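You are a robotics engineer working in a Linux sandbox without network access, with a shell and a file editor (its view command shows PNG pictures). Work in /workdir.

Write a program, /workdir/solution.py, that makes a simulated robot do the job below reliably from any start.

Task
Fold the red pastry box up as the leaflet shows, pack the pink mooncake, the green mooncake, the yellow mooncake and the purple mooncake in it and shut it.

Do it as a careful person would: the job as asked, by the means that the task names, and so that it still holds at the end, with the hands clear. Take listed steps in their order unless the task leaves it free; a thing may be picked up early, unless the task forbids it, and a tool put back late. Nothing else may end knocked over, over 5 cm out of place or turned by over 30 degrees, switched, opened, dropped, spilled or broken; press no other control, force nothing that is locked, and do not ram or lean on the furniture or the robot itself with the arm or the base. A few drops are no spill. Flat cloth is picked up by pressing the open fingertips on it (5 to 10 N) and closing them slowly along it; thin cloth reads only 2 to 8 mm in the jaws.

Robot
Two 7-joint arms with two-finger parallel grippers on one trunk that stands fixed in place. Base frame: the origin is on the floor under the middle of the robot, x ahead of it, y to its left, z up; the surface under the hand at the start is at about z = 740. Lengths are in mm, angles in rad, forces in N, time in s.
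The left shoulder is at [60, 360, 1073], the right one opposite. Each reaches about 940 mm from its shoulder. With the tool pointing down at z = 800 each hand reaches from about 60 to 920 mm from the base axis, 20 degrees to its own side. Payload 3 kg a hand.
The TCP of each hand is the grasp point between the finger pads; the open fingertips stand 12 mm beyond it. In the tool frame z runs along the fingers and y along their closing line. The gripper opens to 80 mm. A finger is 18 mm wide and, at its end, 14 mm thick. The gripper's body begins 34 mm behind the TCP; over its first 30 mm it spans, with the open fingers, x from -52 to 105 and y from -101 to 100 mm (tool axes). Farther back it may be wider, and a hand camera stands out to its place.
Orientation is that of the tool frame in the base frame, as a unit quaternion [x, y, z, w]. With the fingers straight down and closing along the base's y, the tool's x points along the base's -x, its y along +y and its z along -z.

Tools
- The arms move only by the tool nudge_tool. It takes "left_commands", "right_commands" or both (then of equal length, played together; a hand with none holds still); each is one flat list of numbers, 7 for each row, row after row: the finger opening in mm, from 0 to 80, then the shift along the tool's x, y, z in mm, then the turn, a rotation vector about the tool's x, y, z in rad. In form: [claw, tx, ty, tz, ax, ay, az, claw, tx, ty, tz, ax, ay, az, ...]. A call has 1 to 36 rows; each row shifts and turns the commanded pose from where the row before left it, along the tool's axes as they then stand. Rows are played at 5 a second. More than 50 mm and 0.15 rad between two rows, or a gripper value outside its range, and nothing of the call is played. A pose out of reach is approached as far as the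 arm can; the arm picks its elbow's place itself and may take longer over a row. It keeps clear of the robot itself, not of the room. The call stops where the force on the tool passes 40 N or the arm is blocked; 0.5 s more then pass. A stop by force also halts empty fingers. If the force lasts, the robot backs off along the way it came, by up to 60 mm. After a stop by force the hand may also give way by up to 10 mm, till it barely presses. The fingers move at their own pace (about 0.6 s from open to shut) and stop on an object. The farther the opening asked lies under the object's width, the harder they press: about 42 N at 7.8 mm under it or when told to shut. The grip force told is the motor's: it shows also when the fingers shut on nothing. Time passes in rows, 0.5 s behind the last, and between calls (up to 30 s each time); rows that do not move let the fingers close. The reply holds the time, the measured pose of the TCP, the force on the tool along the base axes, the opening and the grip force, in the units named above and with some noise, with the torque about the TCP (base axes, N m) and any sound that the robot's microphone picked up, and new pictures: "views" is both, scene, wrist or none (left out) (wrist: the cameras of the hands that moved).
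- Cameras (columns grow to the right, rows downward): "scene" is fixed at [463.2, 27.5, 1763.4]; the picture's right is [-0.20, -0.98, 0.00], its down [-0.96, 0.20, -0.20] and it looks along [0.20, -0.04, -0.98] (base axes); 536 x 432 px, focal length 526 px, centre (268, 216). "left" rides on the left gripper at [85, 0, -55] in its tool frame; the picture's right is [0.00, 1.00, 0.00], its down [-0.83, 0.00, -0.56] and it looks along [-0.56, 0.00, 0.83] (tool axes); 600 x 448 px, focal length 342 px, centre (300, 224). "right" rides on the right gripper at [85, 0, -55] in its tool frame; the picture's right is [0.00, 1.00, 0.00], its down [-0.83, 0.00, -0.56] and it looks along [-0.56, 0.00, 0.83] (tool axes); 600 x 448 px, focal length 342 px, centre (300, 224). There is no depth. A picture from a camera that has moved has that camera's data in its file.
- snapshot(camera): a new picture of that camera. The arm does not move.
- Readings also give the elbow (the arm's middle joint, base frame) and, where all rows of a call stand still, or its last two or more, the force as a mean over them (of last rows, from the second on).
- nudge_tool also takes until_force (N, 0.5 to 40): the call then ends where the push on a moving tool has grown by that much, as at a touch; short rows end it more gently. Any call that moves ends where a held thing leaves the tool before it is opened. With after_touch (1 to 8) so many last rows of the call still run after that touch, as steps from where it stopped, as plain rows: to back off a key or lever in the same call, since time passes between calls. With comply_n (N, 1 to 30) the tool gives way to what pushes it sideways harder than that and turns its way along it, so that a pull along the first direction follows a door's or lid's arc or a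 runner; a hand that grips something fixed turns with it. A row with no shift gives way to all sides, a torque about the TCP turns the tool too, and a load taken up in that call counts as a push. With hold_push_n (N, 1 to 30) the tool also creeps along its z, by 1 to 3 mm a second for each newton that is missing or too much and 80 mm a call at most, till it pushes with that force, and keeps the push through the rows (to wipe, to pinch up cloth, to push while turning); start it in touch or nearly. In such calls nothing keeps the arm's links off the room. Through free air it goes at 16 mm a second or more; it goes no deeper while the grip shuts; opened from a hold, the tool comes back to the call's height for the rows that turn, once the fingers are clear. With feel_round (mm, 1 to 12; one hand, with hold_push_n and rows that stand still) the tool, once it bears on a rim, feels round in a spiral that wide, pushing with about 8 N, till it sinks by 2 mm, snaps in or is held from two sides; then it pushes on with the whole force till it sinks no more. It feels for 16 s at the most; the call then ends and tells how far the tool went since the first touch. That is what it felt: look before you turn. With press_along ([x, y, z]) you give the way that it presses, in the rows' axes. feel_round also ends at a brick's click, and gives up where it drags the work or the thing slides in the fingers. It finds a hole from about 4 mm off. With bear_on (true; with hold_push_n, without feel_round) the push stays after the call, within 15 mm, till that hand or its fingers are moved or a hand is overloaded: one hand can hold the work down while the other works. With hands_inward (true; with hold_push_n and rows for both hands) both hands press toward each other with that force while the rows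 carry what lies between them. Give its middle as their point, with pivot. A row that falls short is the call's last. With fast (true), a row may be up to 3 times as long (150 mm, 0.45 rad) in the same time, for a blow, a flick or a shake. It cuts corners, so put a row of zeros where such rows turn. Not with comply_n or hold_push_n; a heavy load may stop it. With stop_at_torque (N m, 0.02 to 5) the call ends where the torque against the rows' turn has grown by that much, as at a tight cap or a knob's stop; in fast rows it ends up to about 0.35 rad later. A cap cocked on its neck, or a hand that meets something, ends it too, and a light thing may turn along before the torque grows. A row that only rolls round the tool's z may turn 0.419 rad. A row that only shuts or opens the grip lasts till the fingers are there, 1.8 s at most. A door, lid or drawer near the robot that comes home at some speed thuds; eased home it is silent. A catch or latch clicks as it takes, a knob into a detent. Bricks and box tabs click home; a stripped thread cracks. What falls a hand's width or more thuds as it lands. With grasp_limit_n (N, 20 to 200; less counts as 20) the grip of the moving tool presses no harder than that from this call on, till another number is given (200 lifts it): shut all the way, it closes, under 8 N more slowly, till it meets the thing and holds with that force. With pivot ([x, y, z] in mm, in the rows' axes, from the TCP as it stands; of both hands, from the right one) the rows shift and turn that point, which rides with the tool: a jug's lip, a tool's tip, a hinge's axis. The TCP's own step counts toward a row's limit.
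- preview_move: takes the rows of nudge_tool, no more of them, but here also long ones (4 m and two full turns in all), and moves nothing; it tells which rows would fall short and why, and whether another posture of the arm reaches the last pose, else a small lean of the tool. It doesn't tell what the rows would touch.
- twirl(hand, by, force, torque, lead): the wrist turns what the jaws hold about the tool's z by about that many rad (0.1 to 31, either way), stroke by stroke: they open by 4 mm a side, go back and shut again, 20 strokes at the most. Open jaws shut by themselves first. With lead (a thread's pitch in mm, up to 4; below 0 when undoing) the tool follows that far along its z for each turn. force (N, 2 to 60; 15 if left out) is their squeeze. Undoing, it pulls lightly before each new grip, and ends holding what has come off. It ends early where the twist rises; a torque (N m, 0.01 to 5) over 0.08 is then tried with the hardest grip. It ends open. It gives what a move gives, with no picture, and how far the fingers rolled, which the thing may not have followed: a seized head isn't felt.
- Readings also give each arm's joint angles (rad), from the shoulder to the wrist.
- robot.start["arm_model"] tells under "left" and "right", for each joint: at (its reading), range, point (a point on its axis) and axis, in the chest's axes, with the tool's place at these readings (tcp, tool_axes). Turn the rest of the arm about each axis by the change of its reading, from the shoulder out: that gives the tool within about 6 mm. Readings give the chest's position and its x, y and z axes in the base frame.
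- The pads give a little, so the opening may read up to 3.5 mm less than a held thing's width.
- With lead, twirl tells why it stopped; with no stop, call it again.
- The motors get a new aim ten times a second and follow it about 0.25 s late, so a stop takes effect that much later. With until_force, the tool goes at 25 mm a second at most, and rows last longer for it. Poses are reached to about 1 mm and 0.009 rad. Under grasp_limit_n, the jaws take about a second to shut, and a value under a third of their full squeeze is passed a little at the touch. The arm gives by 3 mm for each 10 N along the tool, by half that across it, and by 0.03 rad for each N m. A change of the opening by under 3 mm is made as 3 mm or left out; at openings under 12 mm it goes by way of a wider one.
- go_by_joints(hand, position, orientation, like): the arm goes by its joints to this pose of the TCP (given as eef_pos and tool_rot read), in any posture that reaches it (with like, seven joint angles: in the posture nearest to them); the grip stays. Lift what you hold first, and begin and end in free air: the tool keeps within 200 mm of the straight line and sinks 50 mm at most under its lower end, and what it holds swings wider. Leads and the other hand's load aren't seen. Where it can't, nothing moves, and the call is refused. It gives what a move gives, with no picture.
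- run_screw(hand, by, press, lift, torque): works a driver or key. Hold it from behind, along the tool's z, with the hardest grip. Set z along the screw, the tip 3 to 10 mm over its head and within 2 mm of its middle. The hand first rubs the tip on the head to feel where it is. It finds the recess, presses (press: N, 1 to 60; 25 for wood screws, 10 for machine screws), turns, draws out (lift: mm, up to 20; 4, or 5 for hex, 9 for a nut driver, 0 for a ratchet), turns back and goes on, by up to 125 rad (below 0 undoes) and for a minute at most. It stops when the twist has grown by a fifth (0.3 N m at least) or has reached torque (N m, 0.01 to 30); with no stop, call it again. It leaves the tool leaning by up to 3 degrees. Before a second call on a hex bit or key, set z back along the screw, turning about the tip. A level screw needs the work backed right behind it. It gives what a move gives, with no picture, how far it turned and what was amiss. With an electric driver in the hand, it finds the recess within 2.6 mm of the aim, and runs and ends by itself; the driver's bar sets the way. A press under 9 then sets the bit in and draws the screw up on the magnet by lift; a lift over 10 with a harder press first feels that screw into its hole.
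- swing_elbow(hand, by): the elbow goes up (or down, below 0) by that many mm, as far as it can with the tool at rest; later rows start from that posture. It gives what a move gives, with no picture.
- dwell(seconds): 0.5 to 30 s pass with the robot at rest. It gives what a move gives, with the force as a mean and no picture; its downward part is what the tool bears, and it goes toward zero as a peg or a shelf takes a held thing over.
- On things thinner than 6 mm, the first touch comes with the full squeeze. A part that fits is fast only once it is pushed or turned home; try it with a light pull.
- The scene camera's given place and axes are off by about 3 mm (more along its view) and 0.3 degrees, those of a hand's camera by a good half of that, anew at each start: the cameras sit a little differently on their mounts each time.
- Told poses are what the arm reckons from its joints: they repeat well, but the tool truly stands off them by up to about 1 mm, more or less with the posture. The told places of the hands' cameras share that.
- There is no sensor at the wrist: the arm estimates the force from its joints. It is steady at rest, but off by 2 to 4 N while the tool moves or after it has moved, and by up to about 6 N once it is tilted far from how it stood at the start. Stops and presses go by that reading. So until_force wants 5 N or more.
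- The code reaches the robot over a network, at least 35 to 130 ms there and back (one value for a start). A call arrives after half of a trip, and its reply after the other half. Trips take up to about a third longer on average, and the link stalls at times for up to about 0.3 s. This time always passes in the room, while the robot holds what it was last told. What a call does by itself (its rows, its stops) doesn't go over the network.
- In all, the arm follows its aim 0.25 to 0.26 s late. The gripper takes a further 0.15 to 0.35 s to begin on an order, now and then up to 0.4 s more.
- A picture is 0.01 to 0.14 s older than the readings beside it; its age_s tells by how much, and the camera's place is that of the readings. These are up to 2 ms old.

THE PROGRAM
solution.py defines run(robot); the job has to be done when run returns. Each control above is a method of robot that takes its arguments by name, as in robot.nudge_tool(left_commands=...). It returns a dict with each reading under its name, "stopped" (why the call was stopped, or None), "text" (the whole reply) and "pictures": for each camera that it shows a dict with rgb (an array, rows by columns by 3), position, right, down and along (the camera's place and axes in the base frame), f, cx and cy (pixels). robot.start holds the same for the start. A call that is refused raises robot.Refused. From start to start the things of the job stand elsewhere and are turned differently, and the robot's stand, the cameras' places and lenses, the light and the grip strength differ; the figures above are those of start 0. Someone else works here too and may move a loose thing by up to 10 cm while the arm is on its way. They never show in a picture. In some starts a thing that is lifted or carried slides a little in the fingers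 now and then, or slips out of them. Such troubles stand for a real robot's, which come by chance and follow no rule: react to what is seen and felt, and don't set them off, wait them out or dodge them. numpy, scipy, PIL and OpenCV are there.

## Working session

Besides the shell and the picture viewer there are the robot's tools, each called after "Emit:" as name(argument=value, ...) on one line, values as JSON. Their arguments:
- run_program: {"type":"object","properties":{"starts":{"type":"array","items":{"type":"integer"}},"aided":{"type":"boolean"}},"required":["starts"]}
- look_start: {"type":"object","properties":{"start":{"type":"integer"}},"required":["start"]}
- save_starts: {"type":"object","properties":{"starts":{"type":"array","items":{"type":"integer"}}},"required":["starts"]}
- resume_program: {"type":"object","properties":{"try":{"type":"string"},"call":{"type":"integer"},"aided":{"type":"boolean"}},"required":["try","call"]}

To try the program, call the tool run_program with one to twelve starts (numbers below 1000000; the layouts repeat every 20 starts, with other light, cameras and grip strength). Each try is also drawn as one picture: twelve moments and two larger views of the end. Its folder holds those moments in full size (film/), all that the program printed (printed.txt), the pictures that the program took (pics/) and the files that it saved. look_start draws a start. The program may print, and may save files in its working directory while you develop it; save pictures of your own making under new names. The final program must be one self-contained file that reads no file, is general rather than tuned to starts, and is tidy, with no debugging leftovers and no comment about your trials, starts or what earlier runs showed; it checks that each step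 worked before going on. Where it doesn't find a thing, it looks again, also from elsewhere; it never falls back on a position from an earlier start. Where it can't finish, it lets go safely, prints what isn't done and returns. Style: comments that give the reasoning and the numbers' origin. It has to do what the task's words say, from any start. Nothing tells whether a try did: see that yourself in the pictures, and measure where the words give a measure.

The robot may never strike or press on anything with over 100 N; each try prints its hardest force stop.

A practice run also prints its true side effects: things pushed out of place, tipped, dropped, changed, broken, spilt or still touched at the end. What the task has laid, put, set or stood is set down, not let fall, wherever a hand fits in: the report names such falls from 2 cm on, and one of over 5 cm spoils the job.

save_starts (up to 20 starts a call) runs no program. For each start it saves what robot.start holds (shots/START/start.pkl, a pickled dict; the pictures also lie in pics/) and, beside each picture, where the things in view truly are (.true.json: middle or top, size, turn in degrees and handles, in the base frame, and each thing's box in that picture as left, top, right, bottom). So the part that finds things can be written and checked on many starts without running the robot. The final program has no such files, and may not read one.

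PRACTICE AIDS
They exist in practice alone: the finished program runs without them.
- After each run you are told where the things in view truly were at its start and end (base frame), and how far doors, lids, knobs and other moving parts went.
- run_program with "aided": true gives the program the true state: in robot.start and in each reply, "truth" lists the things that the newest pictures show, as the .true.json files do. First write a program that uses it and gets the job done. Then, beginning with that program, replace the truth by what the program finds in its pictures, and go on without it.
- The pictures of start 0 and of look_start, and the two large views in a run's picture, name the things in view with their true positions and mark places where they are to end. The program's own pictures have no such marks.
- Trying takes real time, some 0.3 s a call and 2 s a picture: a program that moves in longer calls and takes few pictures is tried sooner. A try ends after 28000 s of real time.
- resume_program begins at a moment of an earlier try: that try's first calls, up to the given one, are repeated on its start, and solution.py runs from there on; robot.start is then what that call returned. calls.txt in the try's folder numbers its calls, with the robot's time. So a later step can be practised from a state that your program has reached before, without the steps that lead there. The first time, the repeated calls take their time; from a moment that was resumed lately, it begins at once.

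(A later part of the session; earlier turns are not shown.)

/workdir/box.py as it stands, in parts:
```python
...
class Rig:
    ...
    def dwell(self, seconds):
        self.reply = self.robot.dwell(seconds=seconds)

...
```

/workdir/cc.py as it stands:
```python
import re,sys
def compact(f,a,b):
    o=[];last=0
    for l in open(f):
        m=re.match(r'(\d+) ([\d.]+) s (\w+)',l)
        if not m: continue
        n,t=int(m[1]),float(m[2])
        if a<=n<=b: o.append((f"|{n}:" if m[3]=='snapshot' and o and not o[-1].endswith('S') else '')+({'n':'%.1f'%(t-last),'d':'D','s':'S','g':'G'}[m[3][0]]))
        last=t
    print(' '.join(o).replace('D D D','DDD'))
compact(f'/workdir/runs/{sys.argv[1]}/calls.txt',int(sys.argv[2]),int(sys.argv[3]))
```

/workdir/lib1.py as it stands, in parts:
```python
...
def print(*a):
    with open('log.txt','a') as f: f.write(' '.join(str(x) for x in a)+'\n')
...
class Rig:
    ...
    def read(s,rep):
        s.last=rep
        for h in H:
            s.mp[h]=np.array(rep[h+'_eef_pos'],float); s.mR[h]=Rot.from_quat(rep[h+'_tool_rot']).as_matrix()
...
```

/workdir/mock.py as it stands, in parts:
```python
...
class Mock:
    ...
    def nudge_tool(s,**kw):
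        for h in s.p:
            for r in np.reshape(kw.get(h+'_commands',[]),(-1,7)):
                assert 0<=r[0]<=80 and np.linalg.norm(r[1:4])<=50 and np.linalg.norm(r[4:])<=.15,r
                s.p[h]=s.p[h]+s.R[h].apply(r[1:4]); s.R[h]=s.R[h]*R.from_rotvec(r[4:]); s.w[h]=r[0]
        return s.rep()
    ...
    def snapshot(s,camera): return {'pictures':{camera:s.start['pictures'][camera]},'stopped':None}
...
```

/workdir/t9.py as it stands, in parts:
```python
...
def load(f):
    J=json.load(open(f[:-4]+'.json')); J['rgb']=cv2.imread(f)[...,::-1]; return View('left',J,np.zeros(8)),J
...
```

```bash
cd /workdir && grep -n "def steady_squeeze" -A14 box.py; grep -n "    def move" -B2 -A60 box.py | sed -n 1,140p
```

```text
567:    def steady_squeeze(self, hand):
568-        """The grip force as a mean, since single readings of a light touch scatter by 0.4 N."""
569-        if self.squeeze(hand) < 0.25:
570-            return 0.0
571-        readings = []
572-        for _ in range(3):
573-            self.dwell(0.5)
574-            readings.append(self.squeeze(hand))
575-        return np.mean(readings)
576-
577-    def give(self, hand):
578-        """How far the hand is held back from its commanded place."""
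579-        return self.measured(hand).p - self.aim[hand].p
580-
581-    def settle(self, hand):
638-                    raise Trouble(f"the {h} hand did not get where it was sent")
639-
640:    def move(self, hand, *poses, step=40.0, **options):
641-        self.play({hand: poses}, step, **options)
642-
643-    def raised(self, hand, z):
644-        """The hand's pose with its TCP where fingertips at least z over the board would put it."""
645-        p, R, w = self.aim[hand]
646-        return Pose(np.array([p[0], p[1], max(p[2], BOARD_Z + TIP + z)]), R, w)
647-
648-    def travel(self, goals, clear=80.0):
649-        """Go through free air, the fingertips at least `clear` over the board, and check it."""
650-        paths = {}
651-        for hand, goal in goals.items():
652-            # In free air the measured pose is the commanded one: this drops the reckoning's drift.
653-            self.settle(hand)
654-            self.free_at[hand] = 0.0
655-            here = self.raised(hand, clear)
656-            over = Pose(np.array([*goal.p[:2], max(goal.p[2], BOARD_Z + TIP + clear)]), *goal[1:])
657-            # The wrist can't turn through its stop, so the turn is laid out the way round it allows.
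658-            roll = np.radians(twist(hand, over) - twist(hand, here))
659-            lean = turn_between(turned(Z * roll) @ here.R, over.R)
660-            paths[hand] = [here] + [Pose(here.p + (over.p - here.p) * k,
661-                                         turned(Z * roll * k) @ here.R @ turned(lean * k), goal.w)
662-                                    for k in (1 / 3, 2 / 3, 1)] + [goal] * 2
663-        self.play(paths, step=30, grasp_limit_n=NO_GRIP_LIMIT)
664-        for hand, goal in goals.items():
665-            self.settle(hand)
666-            if (np.linalg.norm(self.aim[hand].p - goal.p) > 8
667-                    or np.linalg.norm(turn_between(goal.R, self.aim[hand].R)) > 0.06):
668-                raise Trouble(f"the {hand} hand did not get where it was sent")
669-
670-    def untwist(self, hand):
671-        """In free air, bring the arm back to a posture like the one it started in.
672-
673-        Each time the upper arm passes the upright, the first and third joint turn against each
674-        other a little, until one of them would end at its stop.
675-        """
676-        if abs(self.reply[f"{hand}_joint angles"][2]) > 0.8:
677-            with suppress(self.robot.Refused):
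678-                self.reply = self.robot.go_by_joints(
679-                    hand=hand, position=list(self.reply[f"{hand}_eef_pos"]),
680-                    orientation=list(self.reply[f"{hand}_tool_rot"]),
681-                    like=list(self.robot.start[f"{hand}_joint angles"]))
682-                self.settle(hand)
683-
684-    def hold(self, hand, pose, force, sideways=np.zeros(3)):
685-        """Press the fingertips down on the card at this pose, and leave them pressing."""
686-        p, R, w = pose
687-        self.move(hand, Pose(p + 5 * Z, R, w), step=15)
688-        # Pressed down, the arm creeps outward; aiming a little back keeps the card in place.
689-        back = unit((SHOULDER[hand] - p) * [1, 1, 0])
690-        self.move(hand, Pose(p + (0.3 * back - Z) * 0.6 * force / STIFFNESS, R, w), step=4)
691-        lack = self.force(hand) - (force * Z - sideways)
692-        self.move(hand, Pose(self.aim[hand].p + lack / STIFFNESS, R, w))
693-        if self.force(hand)[2] < force / 2:
694-            raise Trouble("the holding hand found nothing to press on")
695-
696-    def pinch(self, hand, thickness=CARD, force=CARD_GRIP):
697-        """Shut the jaws lightly on card.  A crease that resists them gives way over some seconds."""
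698-        self.free_at[hand] = max(self.free_at[hand], 24)
699-        for _ in range(20):
700-            self.move(hand, *[self.aim[hand]._replace(w=0)] * 3, grasp_limit_n=force)
```

```bash
cd /workdir && ls runs/105_start301 | grep -v "pkl$"; python3 cc.py runs/105_start301 437 446; grep -h "^43[89]\|^44[0-5]" runs/105_start301/calls.txt | cut -c1-400; echo; echo "all hard grips:"; grep -H "grip_softly" runs/*/log.txt | grep -E "w[0-9.]+/([7-9]|[1-9][0-9])\.[0-9]" | cut -c1-170; echo; grep -c "grip_softly<pick" runs/*/log.txt | awk -F: '{s+=$2}END{print s}'
```

```text
calls.txt
film
film.png
joints.txt
log.txt
pics
printed.txt
solution.py
438 807.8 s nudge_tool
439 808.8 s nudge_tool
440 809.8 s nudge_tool
441 810.9 s dwell
442 811.9 s dwell
443 813.0 s dwell
444 814.0 s nudge_tool
445 819.5 s nudge_tool

all hard grips:
runs/092_start120/log.txt:361 grip_softly<pick:1308 t730 l e0,0,0 F0,0,3 w42.9/16.5 | 
runs/092_start120/log.txt:417 grip_softly<pick:1308 t803 r e0,-1,0 F0,-1,1 w44.1/18.3 | 
runs/092_start126/log.txt:457 grip_softly<pick:1308 t846 l e1,-1,0 F-3,-1,2 w43.8/19.4 | 
runs/092_start126/log.txt:519 grip_softly<pick:1308 t927 r e0,0,0 F-1,1,0 w44.5/19.0 | 
runs/099_start142/log.txt:347 grip_softly<pick:1408 t648 r e1,0,0 F0,0,0 w42.8/21.8 | 
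runs/102_start211/log.txt:502 grip_softly<pick:1438 t928 r e0,-1,-1 F0,0,2 w43.0/16.9 | 
runs/105_start301/log.txt:440 grip_softly<pick:1441 t810 l e2,1,0 F1,-1,-1 w44.4/21.0 | ye=783,358,756,t12

2136Traceback (most recent call last):
  File "/workdir/cc.py", line 11, in <module>
    compact(f'/workdir/runs/{sys.argv[1]}/calls.txt',int(sys.argv[2]),int(sys.argv[3]))
    ~~~~~~~^^^^^^^^^^^^^^^^^^^^^^^^^^^^^^^^^^^^^^^^^^^^^^^^^^^^^^^^^^^^^^^^^^^^^^^^^^^^
  File "/workdir/cc.py", line 4, in compact
    for l in open(f):
             ~~~~^^^
FileNotFoundError: [Errno 2] No such file or directory: '/workdir/runs/runs/105_start301/calls.txt'
```

```bash
cd /workdir && sed -n 540,640p box.py; grep -rl -i "dent" runs/*/*.txt runs/*/*.json 2>/dev/null | head; cat W.txt | head -30
```

```text
    """
    wrist = p - 210 * z_axis - SHOULDER[hand]
    along = (wrist * z_axis).sum(axis=-1)
    return np.hypot(along, np.sqrt((wrist ** 2).sum(axis=-1) - along ** 2) - 88)


class Rig:
    """The two arms, moved by absolute poses, and the cameras."""

    def __init__(self, robot):
        self.robot, self.reply, self.heard = robot, robot.start, ""
        self.mounts = {camera: np.zeros(8) for camera in MOUNT_SPREAD}
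        # The rows are relative to the commanded pose, which differs from the measured one in touch.
        self.aim = {h: self.measured(h)._replace(w=80.0) for h in HANDS}
        self.free_at = dict.fromkeys(HANDS, 0.0)  # the opening that frees a hand from the card

    def measured(self, hand):
        return Pose(np.add(self.reply[f"{hand}_eef_pos"], [*self.mounts[hand][6:], 0]),
                    Rotation.from_quat(self.reply[f"{hand}_tool_rot"]).as_matrix(),
                    self.reply[f"{hand}_width"])

    def force(self, hand):
        return np.array(self.reply[f"{hand}_wrist_force"], float)

    def squeeze(self, hand):
        return self.reply[f"{hand}_grasp_force"]

    def steady_squeeze(self, hand):
        """The grip force as a mean, since single readings of a light touch scatter by 0.4 N."""
        if self.squeeze(hand) < 0.25:
            return 0.0
        readings = []
        for _ in range(3):
            self.dwell(0.5)
            readings.append(self.squeeze(hand))
        return np.mean(readings)

    def give(self, hand):
        """How far the hand is held back from its commanded place."""
        return self.measured(hand).p - self.aim[hand].p

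    def settle(self, hand):
        self.aim[hand] = self.measured(hand)._replace(w=self.aim[hand].w)

    def view(self, camera):
        return View(camera, self.robot.snapshot(camera=camera)["pictures"][camera],
                    self.mounts[camera])

    def dwell(self, seconds):
        self.reply = self.robot.dwell(seconds=seconds)

    def steps(self, paths, step):
        """The paths cut into rows of at most `step` mm and 0.13 rad: a pose for each hand."""
        last, rows = self.aim, []
        for poses in zip(*paths.values()):
            goal = dict(zip(paths, poses))
            shift = {h: goal[h].p - last[h].p for h in goal}
            turn = {h: turn_between(last[h].R, goal[h].R) for h in goal}
            count = int(max(max(np.linalg.norm(shift[h]) / step, np.linalg.norm(turn[h]) / 0.13)
                            for h in goal) - 1e-6) + 1
            rows += [{h: Pose(last[h].p + shift[h] * k, last[h].R @ turned(turn[h] * k), goal[h].w)
                      for h in goal} for k in np.arange(1, count + 1) / count]
            last = goal
        return rows

    def play(self, paths, step=40.0, **options):
        """Move the hands together through their equally long lists of poses."""
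        rows = self.steps(paths, step)
        while rows:
            batch, rows = rows[:36], rows[36:]
            before, commands = dict(self.aim), {f"{h}_commands": [] for h in paths}
            for row in batch:
                for h, pose in row.items():
                    was, self.aim[h] = self.aim[h], pose
                    commands[f"{h}_commands"] += [float(x) for x in (
                        pose.w, *was.R.T @ (pose.p - was.p), *turn_between(was.R, pose.R))]
            try:
                self.reply = self.robot.nudge_tool(**commands, **options)
            except self.robot.Refused as refusal:
                self.aim = before
                raise Trouble(str(refusal)) from refusal
            self.heard += str(self.reply.get("heard") or "")
            stop = self.reply["stopped"]
            if stop:
                for h in HANDS:
                    self.settle(h)
                if "left the tool" not in stop:
                    raise Trouble(stop)
                # A light grip can set this stop off with nothing lost, so the rest of the way is
                # played; the callers look at what they hold.
                h = next(iter(paths))
                done = int(np.argmin([np.linalg.norm(row[h].p - self.aim[h].p) for row in batch]))
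                rest = batch[done + 1:] + rows
                rows = self.steps({h: [row[h] for row in rest] for h in paths}, step)
            for h in paths:
                # A lag that no force explains means that the arm could not go there.
                if np.linalg.norm(self.give(h)) > 8 + np.linalg.norm(self.force(h)) / 1.5:
                    self.settle(h)
                    raise Trouble(f"the {h} hand did not get where it was sent")

    def move(self, hand, *poses, step=40.0, **options):
45.6
```

```bash
cd /workdir; for x in 092_start120:361 092_start120:417 092_start126:457 092_start126:519 099_start142:347 102_start211:502 105_start301:440; do r=${x%:*}; n=${x#*:}; echo "== $x"; awk -v n=$n '$1>=n-4 && $1<=n+1 && $1 ~ /^[0-9]+$/' runs/$r/log.txt | cut -c1-110; awk -v n=$n '$1>=n-3 && $1<=n+1' runs/$r/calls.txt | tr '\n' ';'; echo; done; for r in runs/*; do c=$(grep -c "grip_softly<pick" $r/log.txt 2>/dev/null); [ "${c:-0}" -gt 0 ] && echo -n "${r#runs/}:$c "; done
```

```text
== 092_start120:361
357 dwell<steady_squeeze:561 t725 | 
358 dwell<steady_squeeze:561 t726 | 
359 dwell<steady_squeeze:561 t728 | 
360 grip_softly<pick:1307 t729 l e0,0,0 F0,0,3 | 
361 grip_softly<pick:1308 t730 l e0,0,0 F0,0,3 w42.9/16.5 | 
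362 dwell<steady_squeeze:561 t731 | 
358 726.5 s dwell;359 727.6 s dwell;360 728.7 s nudge_tool;361 729.7 s nudge_tool;362 730.8 s dwell;
== 092_start120:417
413 dwell<steady_squeeze:561 t798 | 
414 dwell<steady_squeeze:561 t800 | 
415 dwell<steady_squeeze:561 t801 | 
416 grip_softly<pick:1307 t802 r e0,-1,0 F0,-1,1 | 
417 grip_softly<pick:1308 t803 r e0,-1,0 F0,-1,1 w44.1/18.3 | 
418 dwell<steady_squeeze:561 t804 | 
414 799.6 s dwell;415 800.8 s dwell;416 802.2 s nudge_tool;417 803.2 s nudge_tool;418 804.3 s dwell;
== 092_start126:457
453 dwell<steady_squeeze:561 t841 | 
454 dwell<steady_squeeze:561 t842 | 
455 dwell<steady_squeeze:561 t844 | 
456 grip_softly<pick:1307 t845 l e1,-1,0 F-2,-1,1 | 
457 grip_softly<pick:1308 t846 l e1,-1,0 F-3,-1,2 w43.8/19.4 | 
458 dwell<steady_squeeze:561 t847 | 
454 842.5 s dwell;455 843.6 s dwell;456 844.8 s nudge_tool;457 845.7 s nudge_tool;458 846.8 s dwell;
== 092_start126:519
515 dwell<steady_squeeze:561 t922 | 
516 dwell<steady_squeeze:561 t923 | 
517 dwell<steady_squeeze:561 t924 | 
518 grip_softly<pick:1307 t926 r e0,0,0 F-1,1,0 | 
519 grip_softly<pick:1308 t927 r e0,0,0 F-1,1,0 w44.5/19.0 | 
520 dwell<steady_squeeze:561 t928 | 
516 923.4 s dwell;517 924.5 s dwell;518 925.7 s nudge_tool;519 926.7 s nudge_tool;520 927.7 s dwell;
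== 099_start142:347
343 dwell<steady_squeeze:581 t644 | 
344 dwell<steady_squeeze:581 t645 | 
345 dwell<steady_squeeze:581 t646 | 
346 grip_softly<pick:1407 t647 r e1,0,0 F0,0,0 | 
347 grip_softly<pick:1408 t648 r e1,0,0 F0,0,0 w42.8/21.8 | 
348 dwell<steady_squeeze:581 t649 | 
344 645.0 s dwell;345 646.0 s dwell;346 647.2 s nudge_tool;347 648.1 s nudge_tool;348 649.2 s dwell;
== 102_start211:502
498 dwell<steady_squeeze:589 t923 | 
499 dwell<steady_squeeze:589 t924 | 
500 dwell<steady_squeeze:589 t925 | 
501 grip_softly<pick:1437 t926 r e0,-1,-1 F0,0,2 | 
502 grip_softly<pick:1438 t928 r e0,-1,-1 F0,0,2 w43.0/16.9 | 
503 dwell<steady_squeeze:589 t929 | 
499 923.8 s dwell;500 925.0 s dwell;501 926.2 s nudge_tool;502 927.5 s nudge_tool;503 928.6 s dwell;
== 105_start301:440
436 travel<pick:663 t805 l e0,0,0 F0,-1,-1 | 
437 pick<pack:1414 t0 left | 
438 pick<pack:1424 t808 l e2,1,-1 F1,-1,0 | 
439 grip_softly<pick:1440 t809 l e2,1,-1 F1,-1,0 | 
440 grip_softly<pick:1441 t810 l e2,1,0 F1,-1,-1 w44.4/21.0 | ye=783,358,756,t12
441 dwell<steady_squeeze:589 t811 | 
437 805.3 s snapshot;438 807.8 s nudge_tool;439 808.8 s nudge_tool;440 809.8 s nudge_tool;441 810.9 s dwell;
092_start120:91 092_start123:82 092_start126:86 092_start130:92 092_start132:86 092_start133:88 092_start134:96 092_start137:82 097_start153:96 099_start141:88 099_start142:76 099_start144:84 099_start145:90 099_start147:93 099_start148:92 099_start149:42 099_start159:102 102_start130:92 102_start132:92 102_start148:88 102_start211:90 103_start211:21 105_start301:74 105_start305:123 105_start308:90 
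```

```bash
cd /workdir && cat > gs.py <<'E'
"""closing strokes of grip_softly: reading/force per stroke"""
import sys,re,glob
for pat in sys.argv[1:]:
  for d in sorted(glob.glob(f'runs/{pat}*')):
    try: L=open(d+'/log.txt').read().split('\n')
    except: continue
    seq=[];k=0;last=''
    def flush():
        global seq,k
        if seq: print(d[5:],last,' '.join(seq))
        seq=[];k=0
    G=[l for l in L if 'grip_softly<pick' in l]
    if not G: continue
    nums=sorted({int(re.search(r'pick:(\d+)',l)[1]) for l in G}); close=nums[1]
    for l in L:
        if l.startswith('STEP'): flush(); last=l.split()[4][:2] if 'packing the' in l and len(l.split())>4 else ''
        m=re.search(r'grip_softly<pick:(\d+)',l)
        if m:
            w=re.search(r'w([\d.]+)/([\d.]+)',l)
            if int(m[1])==close:
                k+=1
                if w: seq.append(f'{k}:{w[1]}/{w[2]}')
            elif int(m[1])>close:
                t=re.search(r',(t\d+)',l.split('|')[1]); seq.append('^'+(f'{w[2]}' if w else '0')+(t[1] if t and t[1]!='t0' else ''))
        elif 'pick<pack' in l: flush()
    flush()
E
python3 gs.py 099 102 103 105
```

```text
099_start141 pi 6:46.9/0.7 9:46.2/1.7 10:45.1/4.9 ^4.7
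099_start141 gr 8:46.4/1.5 11:45.9/1.4 ^1.7
099_start141 ye 8:46.2/0.7 10:46.1/1.8 ^1.7t12
099_start141 pu 11:45.6/1.2 ^1.2
099_start142 pi 8:46.2/1.0 9:46.5/0.9 ^0.9t14
099_start142 gr 8:46.5/1.2 9:42.8/21.8 ^0.7
099_start142 ye 8:46.5/1.0 ^0t14
099_start142 pu 8:46.5/1.1 9:45.1/4.9 ^4.5
099_start144 pi 8:46.4/1.0 10:46.0/1.2 ^1.9t13
099_start144 gr 8:46.4/0.9 9:46.4/0.9 10:46.0/2.0 ^2.1
099_start144 ye 9:46.4/1.2 10:46.4/0.7 ^1.3
099_start144 pu 8:46.4/0.9 9:45.2/4.7 ^4.2
099_start145 pi 9:46.2/0.6 10:45.1/4.6 ^4.5
099_start145 gr 7:47.0/1.0 9:46.2/1.3 ^1.4
099_start145 ye 8:46.2/0.8 10:46.2/1.8 ^2.0
099_start145 pu 8:46.2/0.9 12:45.1/1.1 14:44.8/1.4 ^1.7
099_start147 pi 10:46.0/1.3 11:44.4/5.1 ^4.7
099_start147 gr 8:46.4/1.5 9:46.4/0.7 ^1.2 ^0 ^0 10:46.0/1.2 ^1.6
099_start147 ye 11:45.6/0.9 12:44.4/4.8 ^4.8
099_start147 pu 8:46.4/1.2 9:46.4/1.0 10:46.0/1.9 ^1.8
099_start148 pi 11:45.6/1.2 12:44.4/4.4 ^3.7
099_start148 gr 10:46.2/0.7 11:45.6/1.0 ^1.8
099_start148 ye 8:46.4/0.8 10:46.0/1.0 ^1.4t17
099_start148 pu 10:46.0/1.1 11:44.9/4.0 ^4.1t13
099_start149 pi 7:46.9/0.6 9:46.2/1.3 10:44.9/4.4 ^4.3
099_start149 gr 7:46.8/0.6 9:46.3/0.9 10:44.9/4.3 ^4.2
099_start159 pi 10:45.7/1.4 11:46.1/1.4 ^1.2
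099_start159 gr 10:45.9/1.0 15:44.4/2.0 ^1.7
099_start159 ye 6:46.8/0.7 8:46.9/0.8 9:46.2/1.4 10:45.1/5.4 ^6.0
099_start159 pu 8:46.2/1.2 13:45.1/1.3 ^1.7
102_start130 pi 10:46.0/1.0 11:44.5/4.2 ^4.1t18
102_start130 gr 8:46.3/1.1 10:45.9/1.1 ^1.6
102_start130 ye 11:45.5/1.4 12:44.5/4.9 ^4.9
102_start130 pu 10:46.0/1.1 11:44.5/4.4 ^4.2
102_start132 pi 6:46.7/1.0 9:46.4/1.5 ^1.2t15
102_start132 gr 11:45.4/1.3 12:44.5/4.9 ^4.9
102_start132 ye 7:46.7/1.2 8:47.0/0.6 9:46.4/1.3 13:45.1/1.3 ^1.1t16
102_start132 pu 8:46.4/1.0 9:46.7/0.7 10:46.1/1.8 ^1.8
102_start148 pi 9:46.0/1.6 11:45.6/1.0 ^1.2
102_start148 gr 8:46.9/0.6 9:46.4/1.9 ^1.9
102_start148 ye 10:46.0/0.9 11:45.8/2.1 ^2.2t17
102_start148 pu 11:45.9/1.7 ^1.4t13
102_start211 pi 10:46.1/1.4 11:45.8/1.4 ^1.4
102_start211 gr 8:46.6/1.7 9:45.6/3.6 ^4.7t18
102_start211 ye 11:45.6/0.8 ^1.1
102_start211 pu 8:46.6/1.5 9:46.6/0.6 10:46.1/1.4 11:43.0/16.9 12:46.6/1.2 ^1.0t18
103_start211 gr 8:46.6/1.4 10:46.3/1.7 ^1.4t18
105_start301 pi 6:46.7/0.6 7:47.0/0.8 9:46.4/1.3 10:44.9/5.4 ^5.5
105_start301 gr 8:46.4/1.4 10:44.7/4.5 ^4.7
105_start301 ye 1:44.4/21.0 2:48.7/0.7 3:47.8/1.0 4:46.4/4.4 ^4.7t12
105_start301 pu 10:46.1/1.4 11:45.5/1.3 ^1.5
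105_start305 pi 9:46.2/1.1 10:45.0/4.2 ^3.9
105_start305 gr 8:46.4/1.2 9:45.3/4.6 ^4.3
105_start305 ye 8:46.3/1.0 9:46.5/1.1 10:46.0/1.4 ^1.3
105_start305 pu 8:46.4/1.2 13:44.7/0.7 ^0
105_start305 pu 15:44.3/0.6 16:43.1/4.6 ^4.2
105_start308 pi 10:46.1/0.6 11:44.6/4.6 ^4.1
105_start308 gr 7:46.8/1.6 8:47.2/0.7 9:46.4/1.0 ^1.4
105_start308 ye 10:46.1/0.9 11:45.0/4.7 ^4.3t17
105_start308 pu 8:46.4/0.8 11:46.1/1.4 12:45.7/1.4 ^1.5t13
```

```bash
cd /workdir && grep -n "CAKE_OPEN\|CAKE_RADIUS =\|CAKE_HEIGHT =\|DEEP_GRIP =" box.py | head -20; diff <(grep -A28 "def grip_softly" final_100.py) <(grep -A28 "def grip_softly" box.py); grep -A26 "def grip_softly" src_092/f_pack.py
```

```text
28:CAKE_RADIUS, CAKE_HEIGHT = 23.5, 22.0
731:CAKE_OPEN = 64.0         # 8 to spare on each side of a cake
732:DEEP_GRIP = 4.5          # tips this far below a cake's middle can bring it within 3 of the tray's floor
833:        pose = Pose(cake - (TIP - depth) * R[:, 2], R, CAKE_OPEN)
1450:                rig.move(hand, rig.aim[hand]._replace(w=CAKE_OPEN))
2c2
<         """Find an opening that holds the cake at this pose without denting it, and lift it by 14.
---
>         """Find an opening that holds the cake at this pose without denting it, and lift it by 19.
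16,17c16,17
<                 # By 14 the pads would leave a cake that stays behind, and it couldn't fall far.
<                 rig.move(hand, Pose(pose.p + 14 * Z, pose.R, w), step=3)
---
>                 # By 19 the pads would leave a cake that stays behind, and it couldn't fall far.
>                 rig.move(hand, Pose(pose.p + 19 * Z, pose.R, w), step=3)
27c27
<         """See that the cake fills its place between the fingers; returns the picture."""
---
>         """See the cake between the fingers, or else feel it there; returns the picture."""
    def grip_softly(self, hand, pose):
        """Find an opening that holds the cake at this pose without denting it, and lift it by 14.

        A cake weighs half a newton and dents at 7, and the jaws press with 20 once they are asked
        for 1 mm less than they meet.  So the opening comes down by 0.3 at a time, each time from
        53, since a shorter stroke isn't made as asked.  A cake that is met askew is 48.6 wide.
        """
        rig, w, touches = self.rig, 48.6, 0
        while w > 42 and touches < 7:
            rig.move(hand, pose._replace(w=53))
            rig.move(hand, pose._replace(w=w))
            force = rig.steady_squeeze(hand)
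            touches += bool(touches or force > 0.7)
            # The first touch may be one finger's alone, which only moves the cake to the middle.
            if (1.8 if touches < 2 else 0.9) < force < 7:
                # By 14 the pads would leave a cake that stays behind, and it couldn't fall far.
                rig.move(hand, Pose(pose.p + 14 * Z, pose.R, w), step=3)
                if rig.steady_squeeze(hand) > 0.7:
                    return True
                rig.move(hand, rig.aim[hand]._replace(w=CAKE_OPEN))
                rig.move(hand, pose, step=4, until_force=7)
            w += 0.45 if force >= 7 else -0.3
        rig.move(hand, pose)
        return False

    def check_held(self, colour):
        """See that the cake fills its place between the fingers; returns the picture."""
```

```bash
cd /workdir && grep -n "pick<pack\|STEP 1[1-5]" runs/105_start308/log.txt | cut -c1-110 | head -30; cat > solution.py <<'E'
import numpy as np, pickle
def run(robot):
    hand=min(('left','right'),key=lambda h:robot.start[h+'_eef_pos'][2]); k=hand+'_commands'
    rng=np.random.default_rng(1); D=[]
    def go(w): return robot.nudge_tool(**{k:[float(w),0,0,0,0,0,0]})
    ws=list(np.arange(47.6,45.0,-0.1))+list(rng.uniform(45.2,47.0,90))
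    for w in ws:
        go(53); R=[go(w)]+[robot.dwell(seconds=0.5) for _ in range(3)]
        D.append((w,[r[hand+'_width'] for r in R],[r[hand+'_grasp_force'] for r in R],R[0]['t']))
    pickle.dump(D,open('D.pkl','wb'))
E
```

```text
362:STEP 11 packing the pink mooncake call 302
369:308 pick<pack:1414 t0 left | 
371:310 pick<pack:1414 t0 left | 
372:311 pick<pack:1424 t638 l e0,0,0 F-1,-3,1 | 
405:344 pick<pack:1428 t675 l e-1,0,0 F-2,-1,-1 w44.6/4.3 | pi=533,461,832,t0
419:STEP 12 packing the green mooncake call 355
426:361 pick<pack:1414 t0 right | 
428:363 pick<pack:1414 t0 right | 
429:364 pick<pack:1424 t703 r e0,0,0 F0,-1,2 | 
461:396 pick<pack:1428 t745 r e0,0,0 F0,-1,-2 | gr=528,-209,829,t0
475:STEP 13 packing the yellow mooncake call 407
482:413 pick<pack:1414 t0 left | 
484:415 pick<pack:1414 t0 left | 
485:416 pick<pack:1424 t774 l e0,-1,0 F-1,-1,0 | 
518:449 pick<pack:1428 t811 l e0,0,0 F-1,-3,1 w45.0/4.8 | ye=771,421,831,t17
532:STEP 14 packing the purple mooncake call 460
539:466 pick<pack:1414 t0 right | 
541:468 pick<pack:1414 t0 right | 
542:469 pick<pack:1424 t841 r e1,0,1 F-1,-1,1 | 
583:510 pick<pack:1428 t886 r e0,0,0 F0,-1,0 w45.7/1.6 | pu=780,-201,829,t13
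597:STEP 15 checking the mooncakes call 521
```

Emit:
resume_program(try="105_start308", call=311, aided=true)

```text
start 308: the program ran to its end; ended at 1273 s after 585 calls; force stops 0; side effects: mooncake pink is still touched; picture: runs/106_start308/film.png
truly, at the start (base frame, mm): red pastry box middle [600.0, 194.0, 750.0], turned 180.0 degrees; pink mooncake middle [533.0, 462.0, 760.0], turned 48.0 degrees; red pastry box inside top [600.0, 192.0, 752.0], turned 180.0 degrees; green mooncake middle [529.0, -209.0, 760.0], turned -76.0 degrees; yellow mooncake middle [767.0, 422.0, 758.0], turned 95.0 degrees; purple mooncake middle [778.0, -201.0, 756.0], turned -165.0 degrees; red pastry box lid flap middle [600.0, -116.0, 750.0], turned to 0.0 degrees (shut 90.0, open 0.0); red pastry box lid middle [600.0, -18.0, 750.0], turned to 0.0 degrees (shut 90.0, open 0.0); red pastry box left lid wing middle [692.0, -21.0, 750.0], turned to 0.0 degrees (shut 90.0, open 0.0); red pastry box inner wall middle [600.0, 361.0, 750.0], turned to 0.0 degrees (shut 90.0, open 0.0); red pastry box wall top middle [600.0, 332.0, 750.0], turned to 0.0 degrees (shut 90.0, open 0.0); red pastry box front wall middle [600.0, 302.0, 750.0], turned to -0.0 degrees (shut 90.0, open 0.0); red pastry box right front ear middle [497.0, 301.0, 750.0], turned to -0.0 degrees (shut 90.0, open 0.0); red pastry box right lid wing middle [508.0, -21.0, 750.0], turned to 0.0 degrees (shut 90.0, open 0.0); red pastry box left front ear middle [703.0, 301.0, 750.0], turned to -0.0 degrees (shut 90.0, open 0.0); red pastry box right side middle [497.0, 194.0, 750.0], turned to -0.0 degrees (shut 90.0, open 0.0)
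truly, at the end (base frame, mm): red pastry box middle [580.0, 146.0, 750.0], turned 180.0 degrees; pink mooncake middle [533.0, 461.0, 760.0], turned 49.0 degrees; red pastry box inside top [580.0, 145.0, 752.0], turned 180.0 degrees; green mooncake middle [529.0, -209.0, 760.0], turned -76.0 degrees; yellow mooncake middle [773.0, 421.0, 757.0], turned 97.0 degrees; purple mooncake middle [781.0, -202.0, 756.0], turned -166.0 degrees; red pastry box right front ear middle [534.0, 225.0, 777.0], turned to 89.6 degrees (shut 90.0, open 0.0); red pastry box front wall middle [581.0, 228.0, 777.0], turned to 89.5 degrees (shut 90.0, open 0.0); red pastry box wall top middle [581.0, 225.0, 804.0], turned to 89.8 degrees (shut 90.0, open 0.0); red pastry box inner wall middle [581.0, 221.0, 777.0], turned to 89.5 degrees (shut 90.0, open 0.0); red pastry box left front ear middle [627.0, 224.0, 776.0], turned to 89.6 degrees (shut 90.0, open 0.0); red pastry box right side middle [504.0, 147.0, 777.0], turned to 90.7 degrees (shut 90.0, open 0.0); red pastry box right lid wing middle [509.0, -68.0, 771.0], turned to 93.6 degrees (shut 90.0, open 0.0); red pastry box lid flap middle [579.0, -148.0, 772.0], turned to 73.7 degrees (shut 90.0, open 0.0); red pastry box left side middle [656.0, 146.0, 777.0], turned to 91.2 degrees (shut 90.0, open 0.0); red pastry box lid middle [579.0, -65.0, 750.0], turned to -0.0 degrees (shut 90.0, open 0.0)
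truly, parts that move: red pastry box lid flap turns from 90 (shut) to 0 (open) degrees: 0 at the start, -0.1 to 130.6 on the way, 73.7 at the end; red pastry box lid turns from 90 (shut) to 0 (open) degrees: 0 at the start, -2.9 to 6.8 on the way, -0 at the end; red pastry box left lid wing turns from 90 (shut) to 0 (open) degrees: 0 at the start, 0 to 163.2 on the way, 95.7 at the end; red pastry box inner wall turns from 90 (shut) to 0 (open) degrees: 0 at the start, 0 to 109.2 on the way, 89.5 at the end; red pastry box wall top turns from 90 (shut) to 0 (open) degrees: 0 at the start, -0.1 to 97.8 on the way, 89.8 at the end; red pastry box front wall turns from 90 (shut) to 0 (open) degrees: -0 at the start, -0.8 to 90.6 on the way, 89.5 at the end; red pastry box right front ear turns from 90 (shut) to 0 (open) degrees: -0 at the start, -60.3 to 143.2 on the way, 89.6 at the end; red pastry box right lid wing turns from 90 (shut) to 0 (open) degrees: 0 at the start, 0 to 159.9 on the way, 93.6 at the end
```

```bash
cd /workdir && cp solution.py e5.py && cp final_104.py solution.py && python3 - <<'E'
import pickle,numpy as np
D=pickle.load(open('runs/106_start308/D.pkl','rb')); print(len(D))
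t0=0
for w,W,F,t in D:
    print('%.2f  w %.2f(%.2f) F %.1f  [%s] dt%.0f'%(w,np.mean(W),np.std(W),np.mean(F),' '.join('%.1f'%f for f in F),t-t0)); t0=t
E
```

```text
117
47.60  w 47.50(0.00) F 0.1  [0.2 0.0 0.2 0.0] dt640
47.50  w 47.50(0.00) F 0.1  [0.0 0.1 0.1 0.0] dt5
47.40  w 47.50(0.00) F 0.1  [0.1 0.0 0.1 0.1] dt5
47.30  w 47.50(0.00) F 0.1  [0.1 0.0 0.0 0.1] dt6
47.20  w 46.80(0.00) F 0.1  [0.1 0.1 0.0 0.1] dt5
47.10  w 46.80(0.00) F 0.0  [0.0 0.0 0.0 0.0] dt5
47.00  w 46.80(0.00) F 0.0  [0.0 0.0 0.0 0.1] dt6
46.90  w 46.80(0.00) F 0.1  [0.1 0.1 0.1 0.2] dt5
46.80  w 46.80(0.00) F 0.0  [0.1 0.0 0.0 0.0] dt5
46.70  w 46.80(0.00) F 0.0  [0.0 0.0 0.0 0.0] dt6
46.60  w 46.80(0.00) F 0.1  [0.0 0.2 0.0 0.1] dt5
46.50  w 46.80(0.00) F 0.1  [0.1 0.0 0.1 0.1] dt6
46.40  w 46.80(0.00) F 0.1  [0.0 0.1 0.1 0.0] dt5
46.30  w 46.80(0.00) F 0.1  [0.1 0.0 0.1 0.0] dt6
46.20  w 46.10(0.00) F 0.5  [0.4 0.1 0.7 0.8] dt6
46.10  w 46.10(0.00) F 0.4  [0.3 0.1 0.6 0.7] dt6
46.00  w 46.10(0.00) F 0.1  [0.0 0.0 0.1 0.1] dt6
45.90  w 46.10(0.00) F 0.0  [0.0 0.0 0.1 0.0] dt6
45.80  w 46.10(0.00) F 0.1  [0.0 0.0 0.1 0.1] dt6
45.70  w 46.10(0.00) F 0.1  [0.0 0.1 0.2 0.0] dt6
45.60  w 46.00(0.17) F 2.0  [1.7 2.2 2.4 1.8] dt5
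45.50  w 46.10(0.00) F 2.6  [2.5 2.4 2.7 2.9] dt6
45.40  w 46.10(0.00) F 2.9  [3.2 2.5 2.9 2.9] dt6
45.30  w 46.10(0.00) F 2.6  [2.4 2.6 2.8 2.8] dt5
45.20  w 46.10(0.00) F 2.8  [2.9 2.8 2.9 2.5] dt5
45.10  w 46.10(0.00) F 2.7  [2.8 2.7 2.6 2.7] dt5
45.00  w 46.10(0.00) F 2.9  [2.5 3.0 2.8 3.1] dt6
46.12  w 46.10(0.00) F 0.3  [0.3 0.1 0.5 0.2] dt6
46.91  w 47.20(0.00) F 0.1  [0.0 0.0 0.1 0.1] dt5
45.46  w 46.10(0.00) F 2.3  [2.1 2.6 2.6 1.9] dt6
46.91  w 47.20(0.00) F 0.0  [0.0 0.1 0.0 0.0] dt5
45.76  w 46.10(0.00) F 0.3  [0.5 0.2 0.3 0.4] dt5
45.96  w 46.10(0.00) F 0.1  [0.0 0.1 0.0 0.2] dt6
46.69  w 47.20(0.00) F 0.1  [0.0 0.0 0.1 0.1] dt5
45.94  w 46.10(0.00) F 0.1  [0.0 0.1 0.1 0.1] dt6
46.19  w 46.10(0.00) F 0.1  [0.0 0.1 0.1 0.0] dt6
45.25  w 46.10(0.00) F 2.2  [2.5 2.1 2.5 1.8] dt5
46.56  w 47.20(0.00) F 0.1  [0.1 0.1 0.0 0.1] dt5
46.17  w 46.10(0.00) F 0.2  [0.1 0.3 0.4 0.1] dt5
45.79  w 46.10(0.00) F 0.0  [0.0 0.1 0.0 0.0] dt5
46.62  w 47.20(0.00) F 0.1  [0.2 0.0 0.1 0.1] dt5
45.75  w 46.10(0.00) F 0.0  [0.0 0.0 0.0 0.1] dt6
46.02  w 46.10(0.00) F 0.0  [0.0 0.0 0.0 0.0] dt5
45.44  w 46.10(0.00) F 2.5  [2.5 2.2 2.8 2.6] dt5
45.93  w 46.10(0.00) F 0.5  [0.7 0.3 0.3 0.5] dt5
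45.57  w 44.60(0.00) F 4.3  [4.5 4.1 4.1 4.4] dt6
45.67  w 46.10(0.00) F 0.9  [1.2 0.9 1.0 0.5] dt5
46.55  w 46.10(0.00) F 0.3  [0.1 0.7 0.4 0.1] dt6
45.70  w 46.10(0.00) F 0.1  [0.2 0.0 0.0 0.0] dt6
46.07  w 46.10(0.00) F 0.0  [0.1 0.0 0.0 0.0] dt5
46.97  w 47.20(0.00) F 0.1  [0.1 0.0 0.0 0.1] dt6
46.93  w 47.20(0.00) F 0.0  [0.0 0.0 0.0 0.1] dt6
46.50  w 46.10(0.00) F 0.1  [0.0 0.0 0.2 0.1] dt5
46.17  w 46.10(0.00) F 0.0  [0.1 0.0 0.0 0.0] dt5
45.70  w 46.10(0.00) F 0.0  [0.0 0.1 0.0 0.0] dt5
45.49  w 46.10(0.00) F 2.3  [2.8 2.0 1.9 2.7] dt5
46.95  w 47.20(0.00) F 0.1  [0.1 0.0 0.1 0.1] dt6
46.13  w 46.10(0.00) F 0.4  [0.4 0.5 0.2 0.6] dt5
45.41  w 46.10(0.00) F 2.6  [2.5 2.5 2.7 2.9] dt6
46.32  w 46.10(0.00) F 0.2  [0.2 0.4 0.1 0.2] dt6
46.60  w 46.10(0.00) F 0.0  [0.0 0.0 0.1 0.0] dt6
46.30  w 46.10(0.00) F 0.1  [0.0 0.1 0.0 0.1] dt6
46.85  w 47.20(0.00) F 0.0  [0.0 0.0 0.0 0.0] dt5
45.27  w 46.10(0.00) F 2.5  [2.0 2.5 2.6 2.9] dt5
46.15  w 46.10(0.00) F 0.1  [0.0 0.1 0.3 0.0] dt5
46.03  w 46.10(0.00) F 0.0  [0.1 0.0 0.0 0.0] dt6
45.31  w 46.10(0.00) F 2.3  [2.1 2.1 2.6 2.5] dt5
46.35  w 46.10(0.00) F 0.2  [0.0 0.4 0.5 0.0] dt5
46.73  w 47.20(0.00) F 0.0  [0.1 0.0 0.0 0.0] dt6
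46.27  w 46.10(0.00) F 0.1  [0.1 0.1 0.1 0.0] dt5
45.67  w 46.10(0.00) F 0.0  [0.0 0.0 0.1 0.0] dt6
46.71  w 47.20(0.00) F 0.1  [0.0 0.0 0.2 0.0] dt5
46.12  w 46.10(0.00) F 0.1  [0.0 0.1 0.0 0.1] dt5
46.12  w 46.10(0.00) F 0.0  [0.0 0.1 0.0 0.0] dt5
46.56  w 46.10(0.00) F 0.1  [0.1 0.0 0.0 0.1] dt5
45.47  w 46.10(0.00) F 2.5  [2.4 2.9 2.5 2.3] dt6
46.68  w 47.20(0.00) F 0.1  [0.1 0.1 0.1 0.1] dt6
46.43  w 46.10(0.00) F 0.3  [0.4 0.1 0.3 0.3] dt6
46.62  w 47.20(0.00) F 0.1  [0.2 0.1 0.1 0.1] dt5
45.54  w 46.10(0.00) F 2.5  [2.5 2.4 2.4 2.8] dt5
46.64  w 47.20(0.00) F 0.0  [0.0 0.0 0.0 0.1] dt5
45.54  w 46.10(0.00) F 2.8  [2.8 2.9 2.5 3.1] dt5
45.35  w 46.10(0.00) F 2.5  [3.0 2.5 2.1 2.6] dt6
46.74  w 47.20(0.00) F 0.1  [0.0 0.1 0.1 0.1] dt5
46.75  w 47.20(0.00) F 0.1  [0.1 0.0 0.1 0.1] dt5
46.78  w 47.20(0.00) F 0.0  [0.0 0.0 0.0 0.1] dt5
46.05  w 46.10(0.00) F 0.2  [0.1 0.6 0.2 0.1] dt5
45.69  w 46.10(0.00) F 0.0  [0.1 0.0 0.0 0.0] dt5
45.21  w 46.10(0.00) F 2.4  [2.2 2.1 2.7 2.6] dt5
46.36  w 46.10(0.00) F 0.2  [0.1 0.2 0.1 0.2] dt5
46.50  w 46.10(0.00) F 0.1  [0.0 0.1 0.1 0.0] dt5
46.70  w 47.20(0.00) F 0.1  [0.0 0.1 0.1 0.1] dt5
45.71  w 46.10(0.00) F 0.1  [0.0 0.1 0.2 0.0] dt5
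45.59  w 46.10(0.00) F 2.3  [2.8 2.6 2.1 1.8] dt6
46.35  w 46.10(0.00) F 0.3  [0.4 0.5 0.2 0.1] dt6
46.65  w 47.20(0.00) F 0.1  [0.1 0.1 0.0 0.1] dt5
46.93  w 47.20(0.00) F 0.0  [0.0 0.0 0.0 0.1] dt5
45.47  w 46.10(0.00) F 2.6  [2.1 2.6 2.8 2.9] dt5
46.07  w 46.10(0.00) F 0.2  [0.3 0.1 0.2 0.3] dt5
46.81  w 47.20(0.00) F 0.0  [0.1 0.0 0.0 0.0] dt5
45.96  w 46.10(0.00) F 0.1  [0.1 0.1 0.0 0.0] dt5
46.26  w 46.10(0.00) F 0.1  [0.2 0.0 0.1 0.0] dt5
45.24  w 46.10(0.00) F 2.3  [2.6 2.1 2.4 2.2] dt5
46.41  w 46.10(0.00) F 0.4  [0.2 0.1 0.6 0.6] dt5
46.85  w 47.20(0.00) F 0.0  [0.0 0.0 0.1 0.0] dt5
46.69  w 47.20(0.00) F 0.1  [0.1 0.1 0.0 0.0] dt5
46.79  w 47.20(0.00) F 0.1  [0.0 0.0 0.2 0.0] dt5
46.39  w 46.10(0.00) F 0.1  [0.1 0.1 0.1 0.2] dt6
45.64  w 46.10(0.00) F 0.1  [0.0 0.1 0.1 0.1] dt5
46.58  w 46.10(0.00) F 0.1  [0.2 0.1 0.1 0.1] dt5
45.58  w 46.10(0.00) F 2.6  [2.7 2.8 2.4 2.5] dt6
46.70  w 47.20(0.00) F 0.0  [0.0 0.0 0.1 0.0] dt5
45.31  w 46.10(0.00) F 2.7  [2.7 2.7 3.0 2.4] dt5
46.69  w 47.20(0.00) F 0.0  [0.1 0.0 0.0 0.0] dt6
45.50  w 46.10(0.00) F 2.5  [3.0 2.2 2.3 2.7] dt6
45.88  w 46.10(0.00) F 0.2  [0.6 0.1 0.1 0.1] dt10
45.77  w 46.10(0.00) F 0.1  [0.0 0.0 0.1 0.1] dt6
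```

```bash
cd /workdir && cat > solution.py <<'E'
import numpy as np, pickle
from PIL import Image
def run(robot):
    hand=min(('left','right'),key=lambda h:robot.start[h+'_eef_pos'][2]); k=hand+'_commands'
    def go(w,dz=0): return robot.nudge_tool(**{k:[float(w),0,0,dz,0,0,0]})
    P=[]
    def look():
        r=robot.snapshot(camera=hand); P.append(r['pictures'][hand]['rgb'][120:448,150:450])
        print([t for t in r['truth'] if 'pink' in t['name']])
    look()
    for w in (44.8,44.5,44.2,43.8,43,41,0):
        go(53); R=[go(w)]+[robot.dwell(seconds=1) for _ in range(2)]
        print(w,[r[hand+'_width'] for r in R],[r[hand+'_grasp_force'] for r in R],R[-1].get('heard'))
    print(R[0]['text'])
    go(64); look(); go(64,-45); go(64,-45)
    Image.fromarray(np.hstack(P)).save('dent.png')
E
```

```text
(no output)
```

Emit:
resume_program(try="105_start308", call=311, aided=true)

```text
start 308: the program ran to its end; ended at 681 s after 33 calls; force stops 0; side effects: mooncake pink broken; picture: runs/107_start308/film.png
truly, at the start (base frame, mm): red pastry box middle [600.0, 194.0, 750.0], turned 180.0 degrees; pink mooncake middle [533.0, 462.0, 760.0], turned 48.0 degrees; red pastry box inside top [600.0, 192.0, 752.0], turned 180.0 degrees; green mooncake middle [529.0, -209.0, 760.0], turned -76.0 degrees; yellow mooncake middle [767.0, 422.0, 758.0], turned 95.0 degrees; purple mooncake middle [778.0, -201.0, 756.0], turned -165.0 degrees; red pastry box lid flap middle [600.0, -116.0, 750.0], turned to 0.0 degrees (shut 90.0, open 0.0); red pastry box lid middle [600.0, -18.0, 750.0], turned to 0.0 degrees (shut 90.0, open 0.0); red pastry box left lid wing middle [692.0, -21.0, 750.0], turned to 0.0 degrees (shut 90.0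, open 0.0); red pastry box inner wall middle [600.0, 361.0, 750.0], turned to 0.0 degrees (shut 90.0, open 0.0); red pastry box wall top middle [600.0, 332.0, 750.0], turned to 0.0 degrees (shut 90.0, open 0.0); red pastry box front wall middle [600.0, 302.0, 750.0], turned to -0.0 degrees (shut 90.0, open 0.0); red pastry box right front ear middle [497.0, 301.0, 750.0], turned to -0.0 degrees (shut 90.0, open 0.0); red pastry box right lid wing middle [508.0, -21.0, 750.0], turned to 0.0 degrees (shut 90.0, open 0.0); red pastry box left front ear middle [703.0, 301.0, 750.0], turned to -0.0 degrees (shut 90.0, open 0.0); red pastry box right side middle [497.0, 194.0, 750.0], turned to -0.0 degrees (shut 90.0, open 0.0)
truly, at the end (base frame, mm): red pastry box middle [580.0, 146.0, 750.0], turned 180.0 degrees; pink mooncake middle [533.0, 461.0, 760.0], turned 49.0 degrees; red pastry box inside top [580.0, 145.0, 752.0], turned 180.0 degrees; green mooncake middle [529.0, -209.0, 760.0], turned -76.0 degrees; yellow mooncake middle [771.0, 421.0, 758.0], turned 96.0 degrees; purple mooncake middle [780.0, -201.0, 756.0], turned -165.0 degrees; red pastry box wall top middle [581.0, 225.0, 804.0], turned to 89.8 degrees (shut 90.0, open 0.0); red pastry box inner wall middle [581.0, 221.0, 777.0], turned to 89.4 degrees (shut 90.0, open 0.0); red pastry box right lid wing middle [509.0, -68.0, 771.0], turned to 93.7 degrees (shut 90.0, open 0.0); red pastry box lid flap middle [579.0, -148.0, 772.0], turned to 73.8 degrees (shut 90.0, open 0.0); red pastry box right side middle [504.0, 147.0, 777.0], turned to 90.8 degrees (shut 90.0, open 0.0); red pastry box left side middle [656.0, 146.0, 777.0], turned to 91.3 degrees (shut 90.0, open 0.0); red pastry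 box lid middle [579.0, -65.0, 750.0], turned to -0.0 degrees (shut 90.0, open 0.0); maple pastry board middle [600.0, 99.0, 744.0], turned -90.0 degrees; red pastry box left lid wing middle [649.0, -69.0, 771.0], turned to 95.7 degrees (shut 90.0, open 0.0); red pastry box right back ear middle [533.0, 70.0, 777.0], turned to 93.6 degrees (shut 90.0, open 0.0)
truly, parts that move: red pastry box lid flap turns from 90 (shut) to 0 (open) degrees: 0 at the start, 0 to 73.8 on the way, 73.8 at the end; red pastry box lid turns from 90 (shut) to 0 (open) degrees: 0 at the start, 0 to 0 on the way, -0 at the end; red pastry box left lid wing turns from 90 (shut) to 0 (open) degrees: 0 at the start, 0 to 95.7 on the way, 95.7 at the end; red pastry box inner wall turns from 90 (shut) to 0 (open) degrees: 0 at the start, 0 to 89.4 on the way, 89.4 at the end; red pastry box wall top turns from 90 (shut) to 0 (open) degrees: 0 at the start, 0 to 89.9 on the way, 89.8 at the end; red pastry box front wall turns from 90 (shut) to 0 (open) degrees: -0 at the start, -0 to 89.5 on the way, 89.5 at the end; red pastry box right front ear turns from 90 (shut) to 0 (open) degrees: -0 at the start, -0 to -0 on the way, -0 at the end; red pastry box right lid wing turns from 90 (shut) to 0 (open) degrees: 0 at the start, 0 to 93.7 on the way, 93.7 at the end
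[{'name': 'pink mooncake', 'centre': [534.0, 462.0, 760.0], 'size': [47.0, 47.0, 22.0], 'yaw': 48.0, 'tilt': 0, 'foot_top_z': [749.0, 771.0]}]
44.8 [45.4, 45.4, 45.4] [2.0, 1.8, 1.6] None
44.5 [45.4, 45.4, 45.4] [2.2, 2.7, 2.3] None
44.2 [45.4, 45.4, 45.4] [2.6, 2.1, 2.6] None
43.8 [43.6, 44.3, 44.3] [0.9, 3.1, 2.3] None
43 [43.6, 40.7, 40.7] [8.8, 20.0, 19.7] None
41 [42.5, 42.5, 42.5] [5.1, 5.0, 4.4] None
0 [38.2, 38.2, 38.2] [22.7, 23.6, 23.1] None
t: 674.6
left_eef_pos: [532.0, 461.0, 768.1]
left_tool_rot: [0.258, 0.966, 0.0, 0.0]
left_wrist_force: [-0.8, -3.2, 0.6]
left_mean force: [-0.89, -3.15, 0.64]
left_moment: [0.39, -0.04, 0.25]
left_width: 38.2
left_grasp_force: 22.7
left_joint angles: [-0.274, 0.449, 0.049, 2.419, -0.08, 0.276, -0.674]
left_elbow: [264.1, 413.1, 1321.8]
right_eef_pos: [399.6, -200.9, 1039.0]
right_tool_rot: [-0.381, 0.924, 0.004, 0.003]
right_wrist_force: [0.0, -0.4, 0.1]
right_mean force: [0.2, -0.34, 0.03]
right_moment: [0.13, 0.03, -0.04]
right_width: 79.6
right_grasp_force: 0.1
right_joint angles: [0.466, -0.501, -0.03, 2.66, -0.009, 0.976, -0.339]
right_elbow: [-10.1, -398.0, 1389.9]
left joints allow a turn about the tool's z of: [3.665, -3.665]
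chest position: [0.0, 0.0, 1073.1]
chest axes: [[1.0, 0.0, 0.0], [0.0, 1.0, 0.0], [0.0, 0.0, 1.0]]
[{'name': 'pink mooncake', 'centre': [533.0, 461.0, 760.0], 'size': [47.0, 47.0, 22.0], 'yaw': 49.0, 'tilt': 0, 'foot_top_z': [749.0, 771.0]}]
```

```bash
cd /workdir && cp solution.py e6.py; cp final_104.py solution.py; ls runs | tail -2
```

```text
106_start308
107_start308
```

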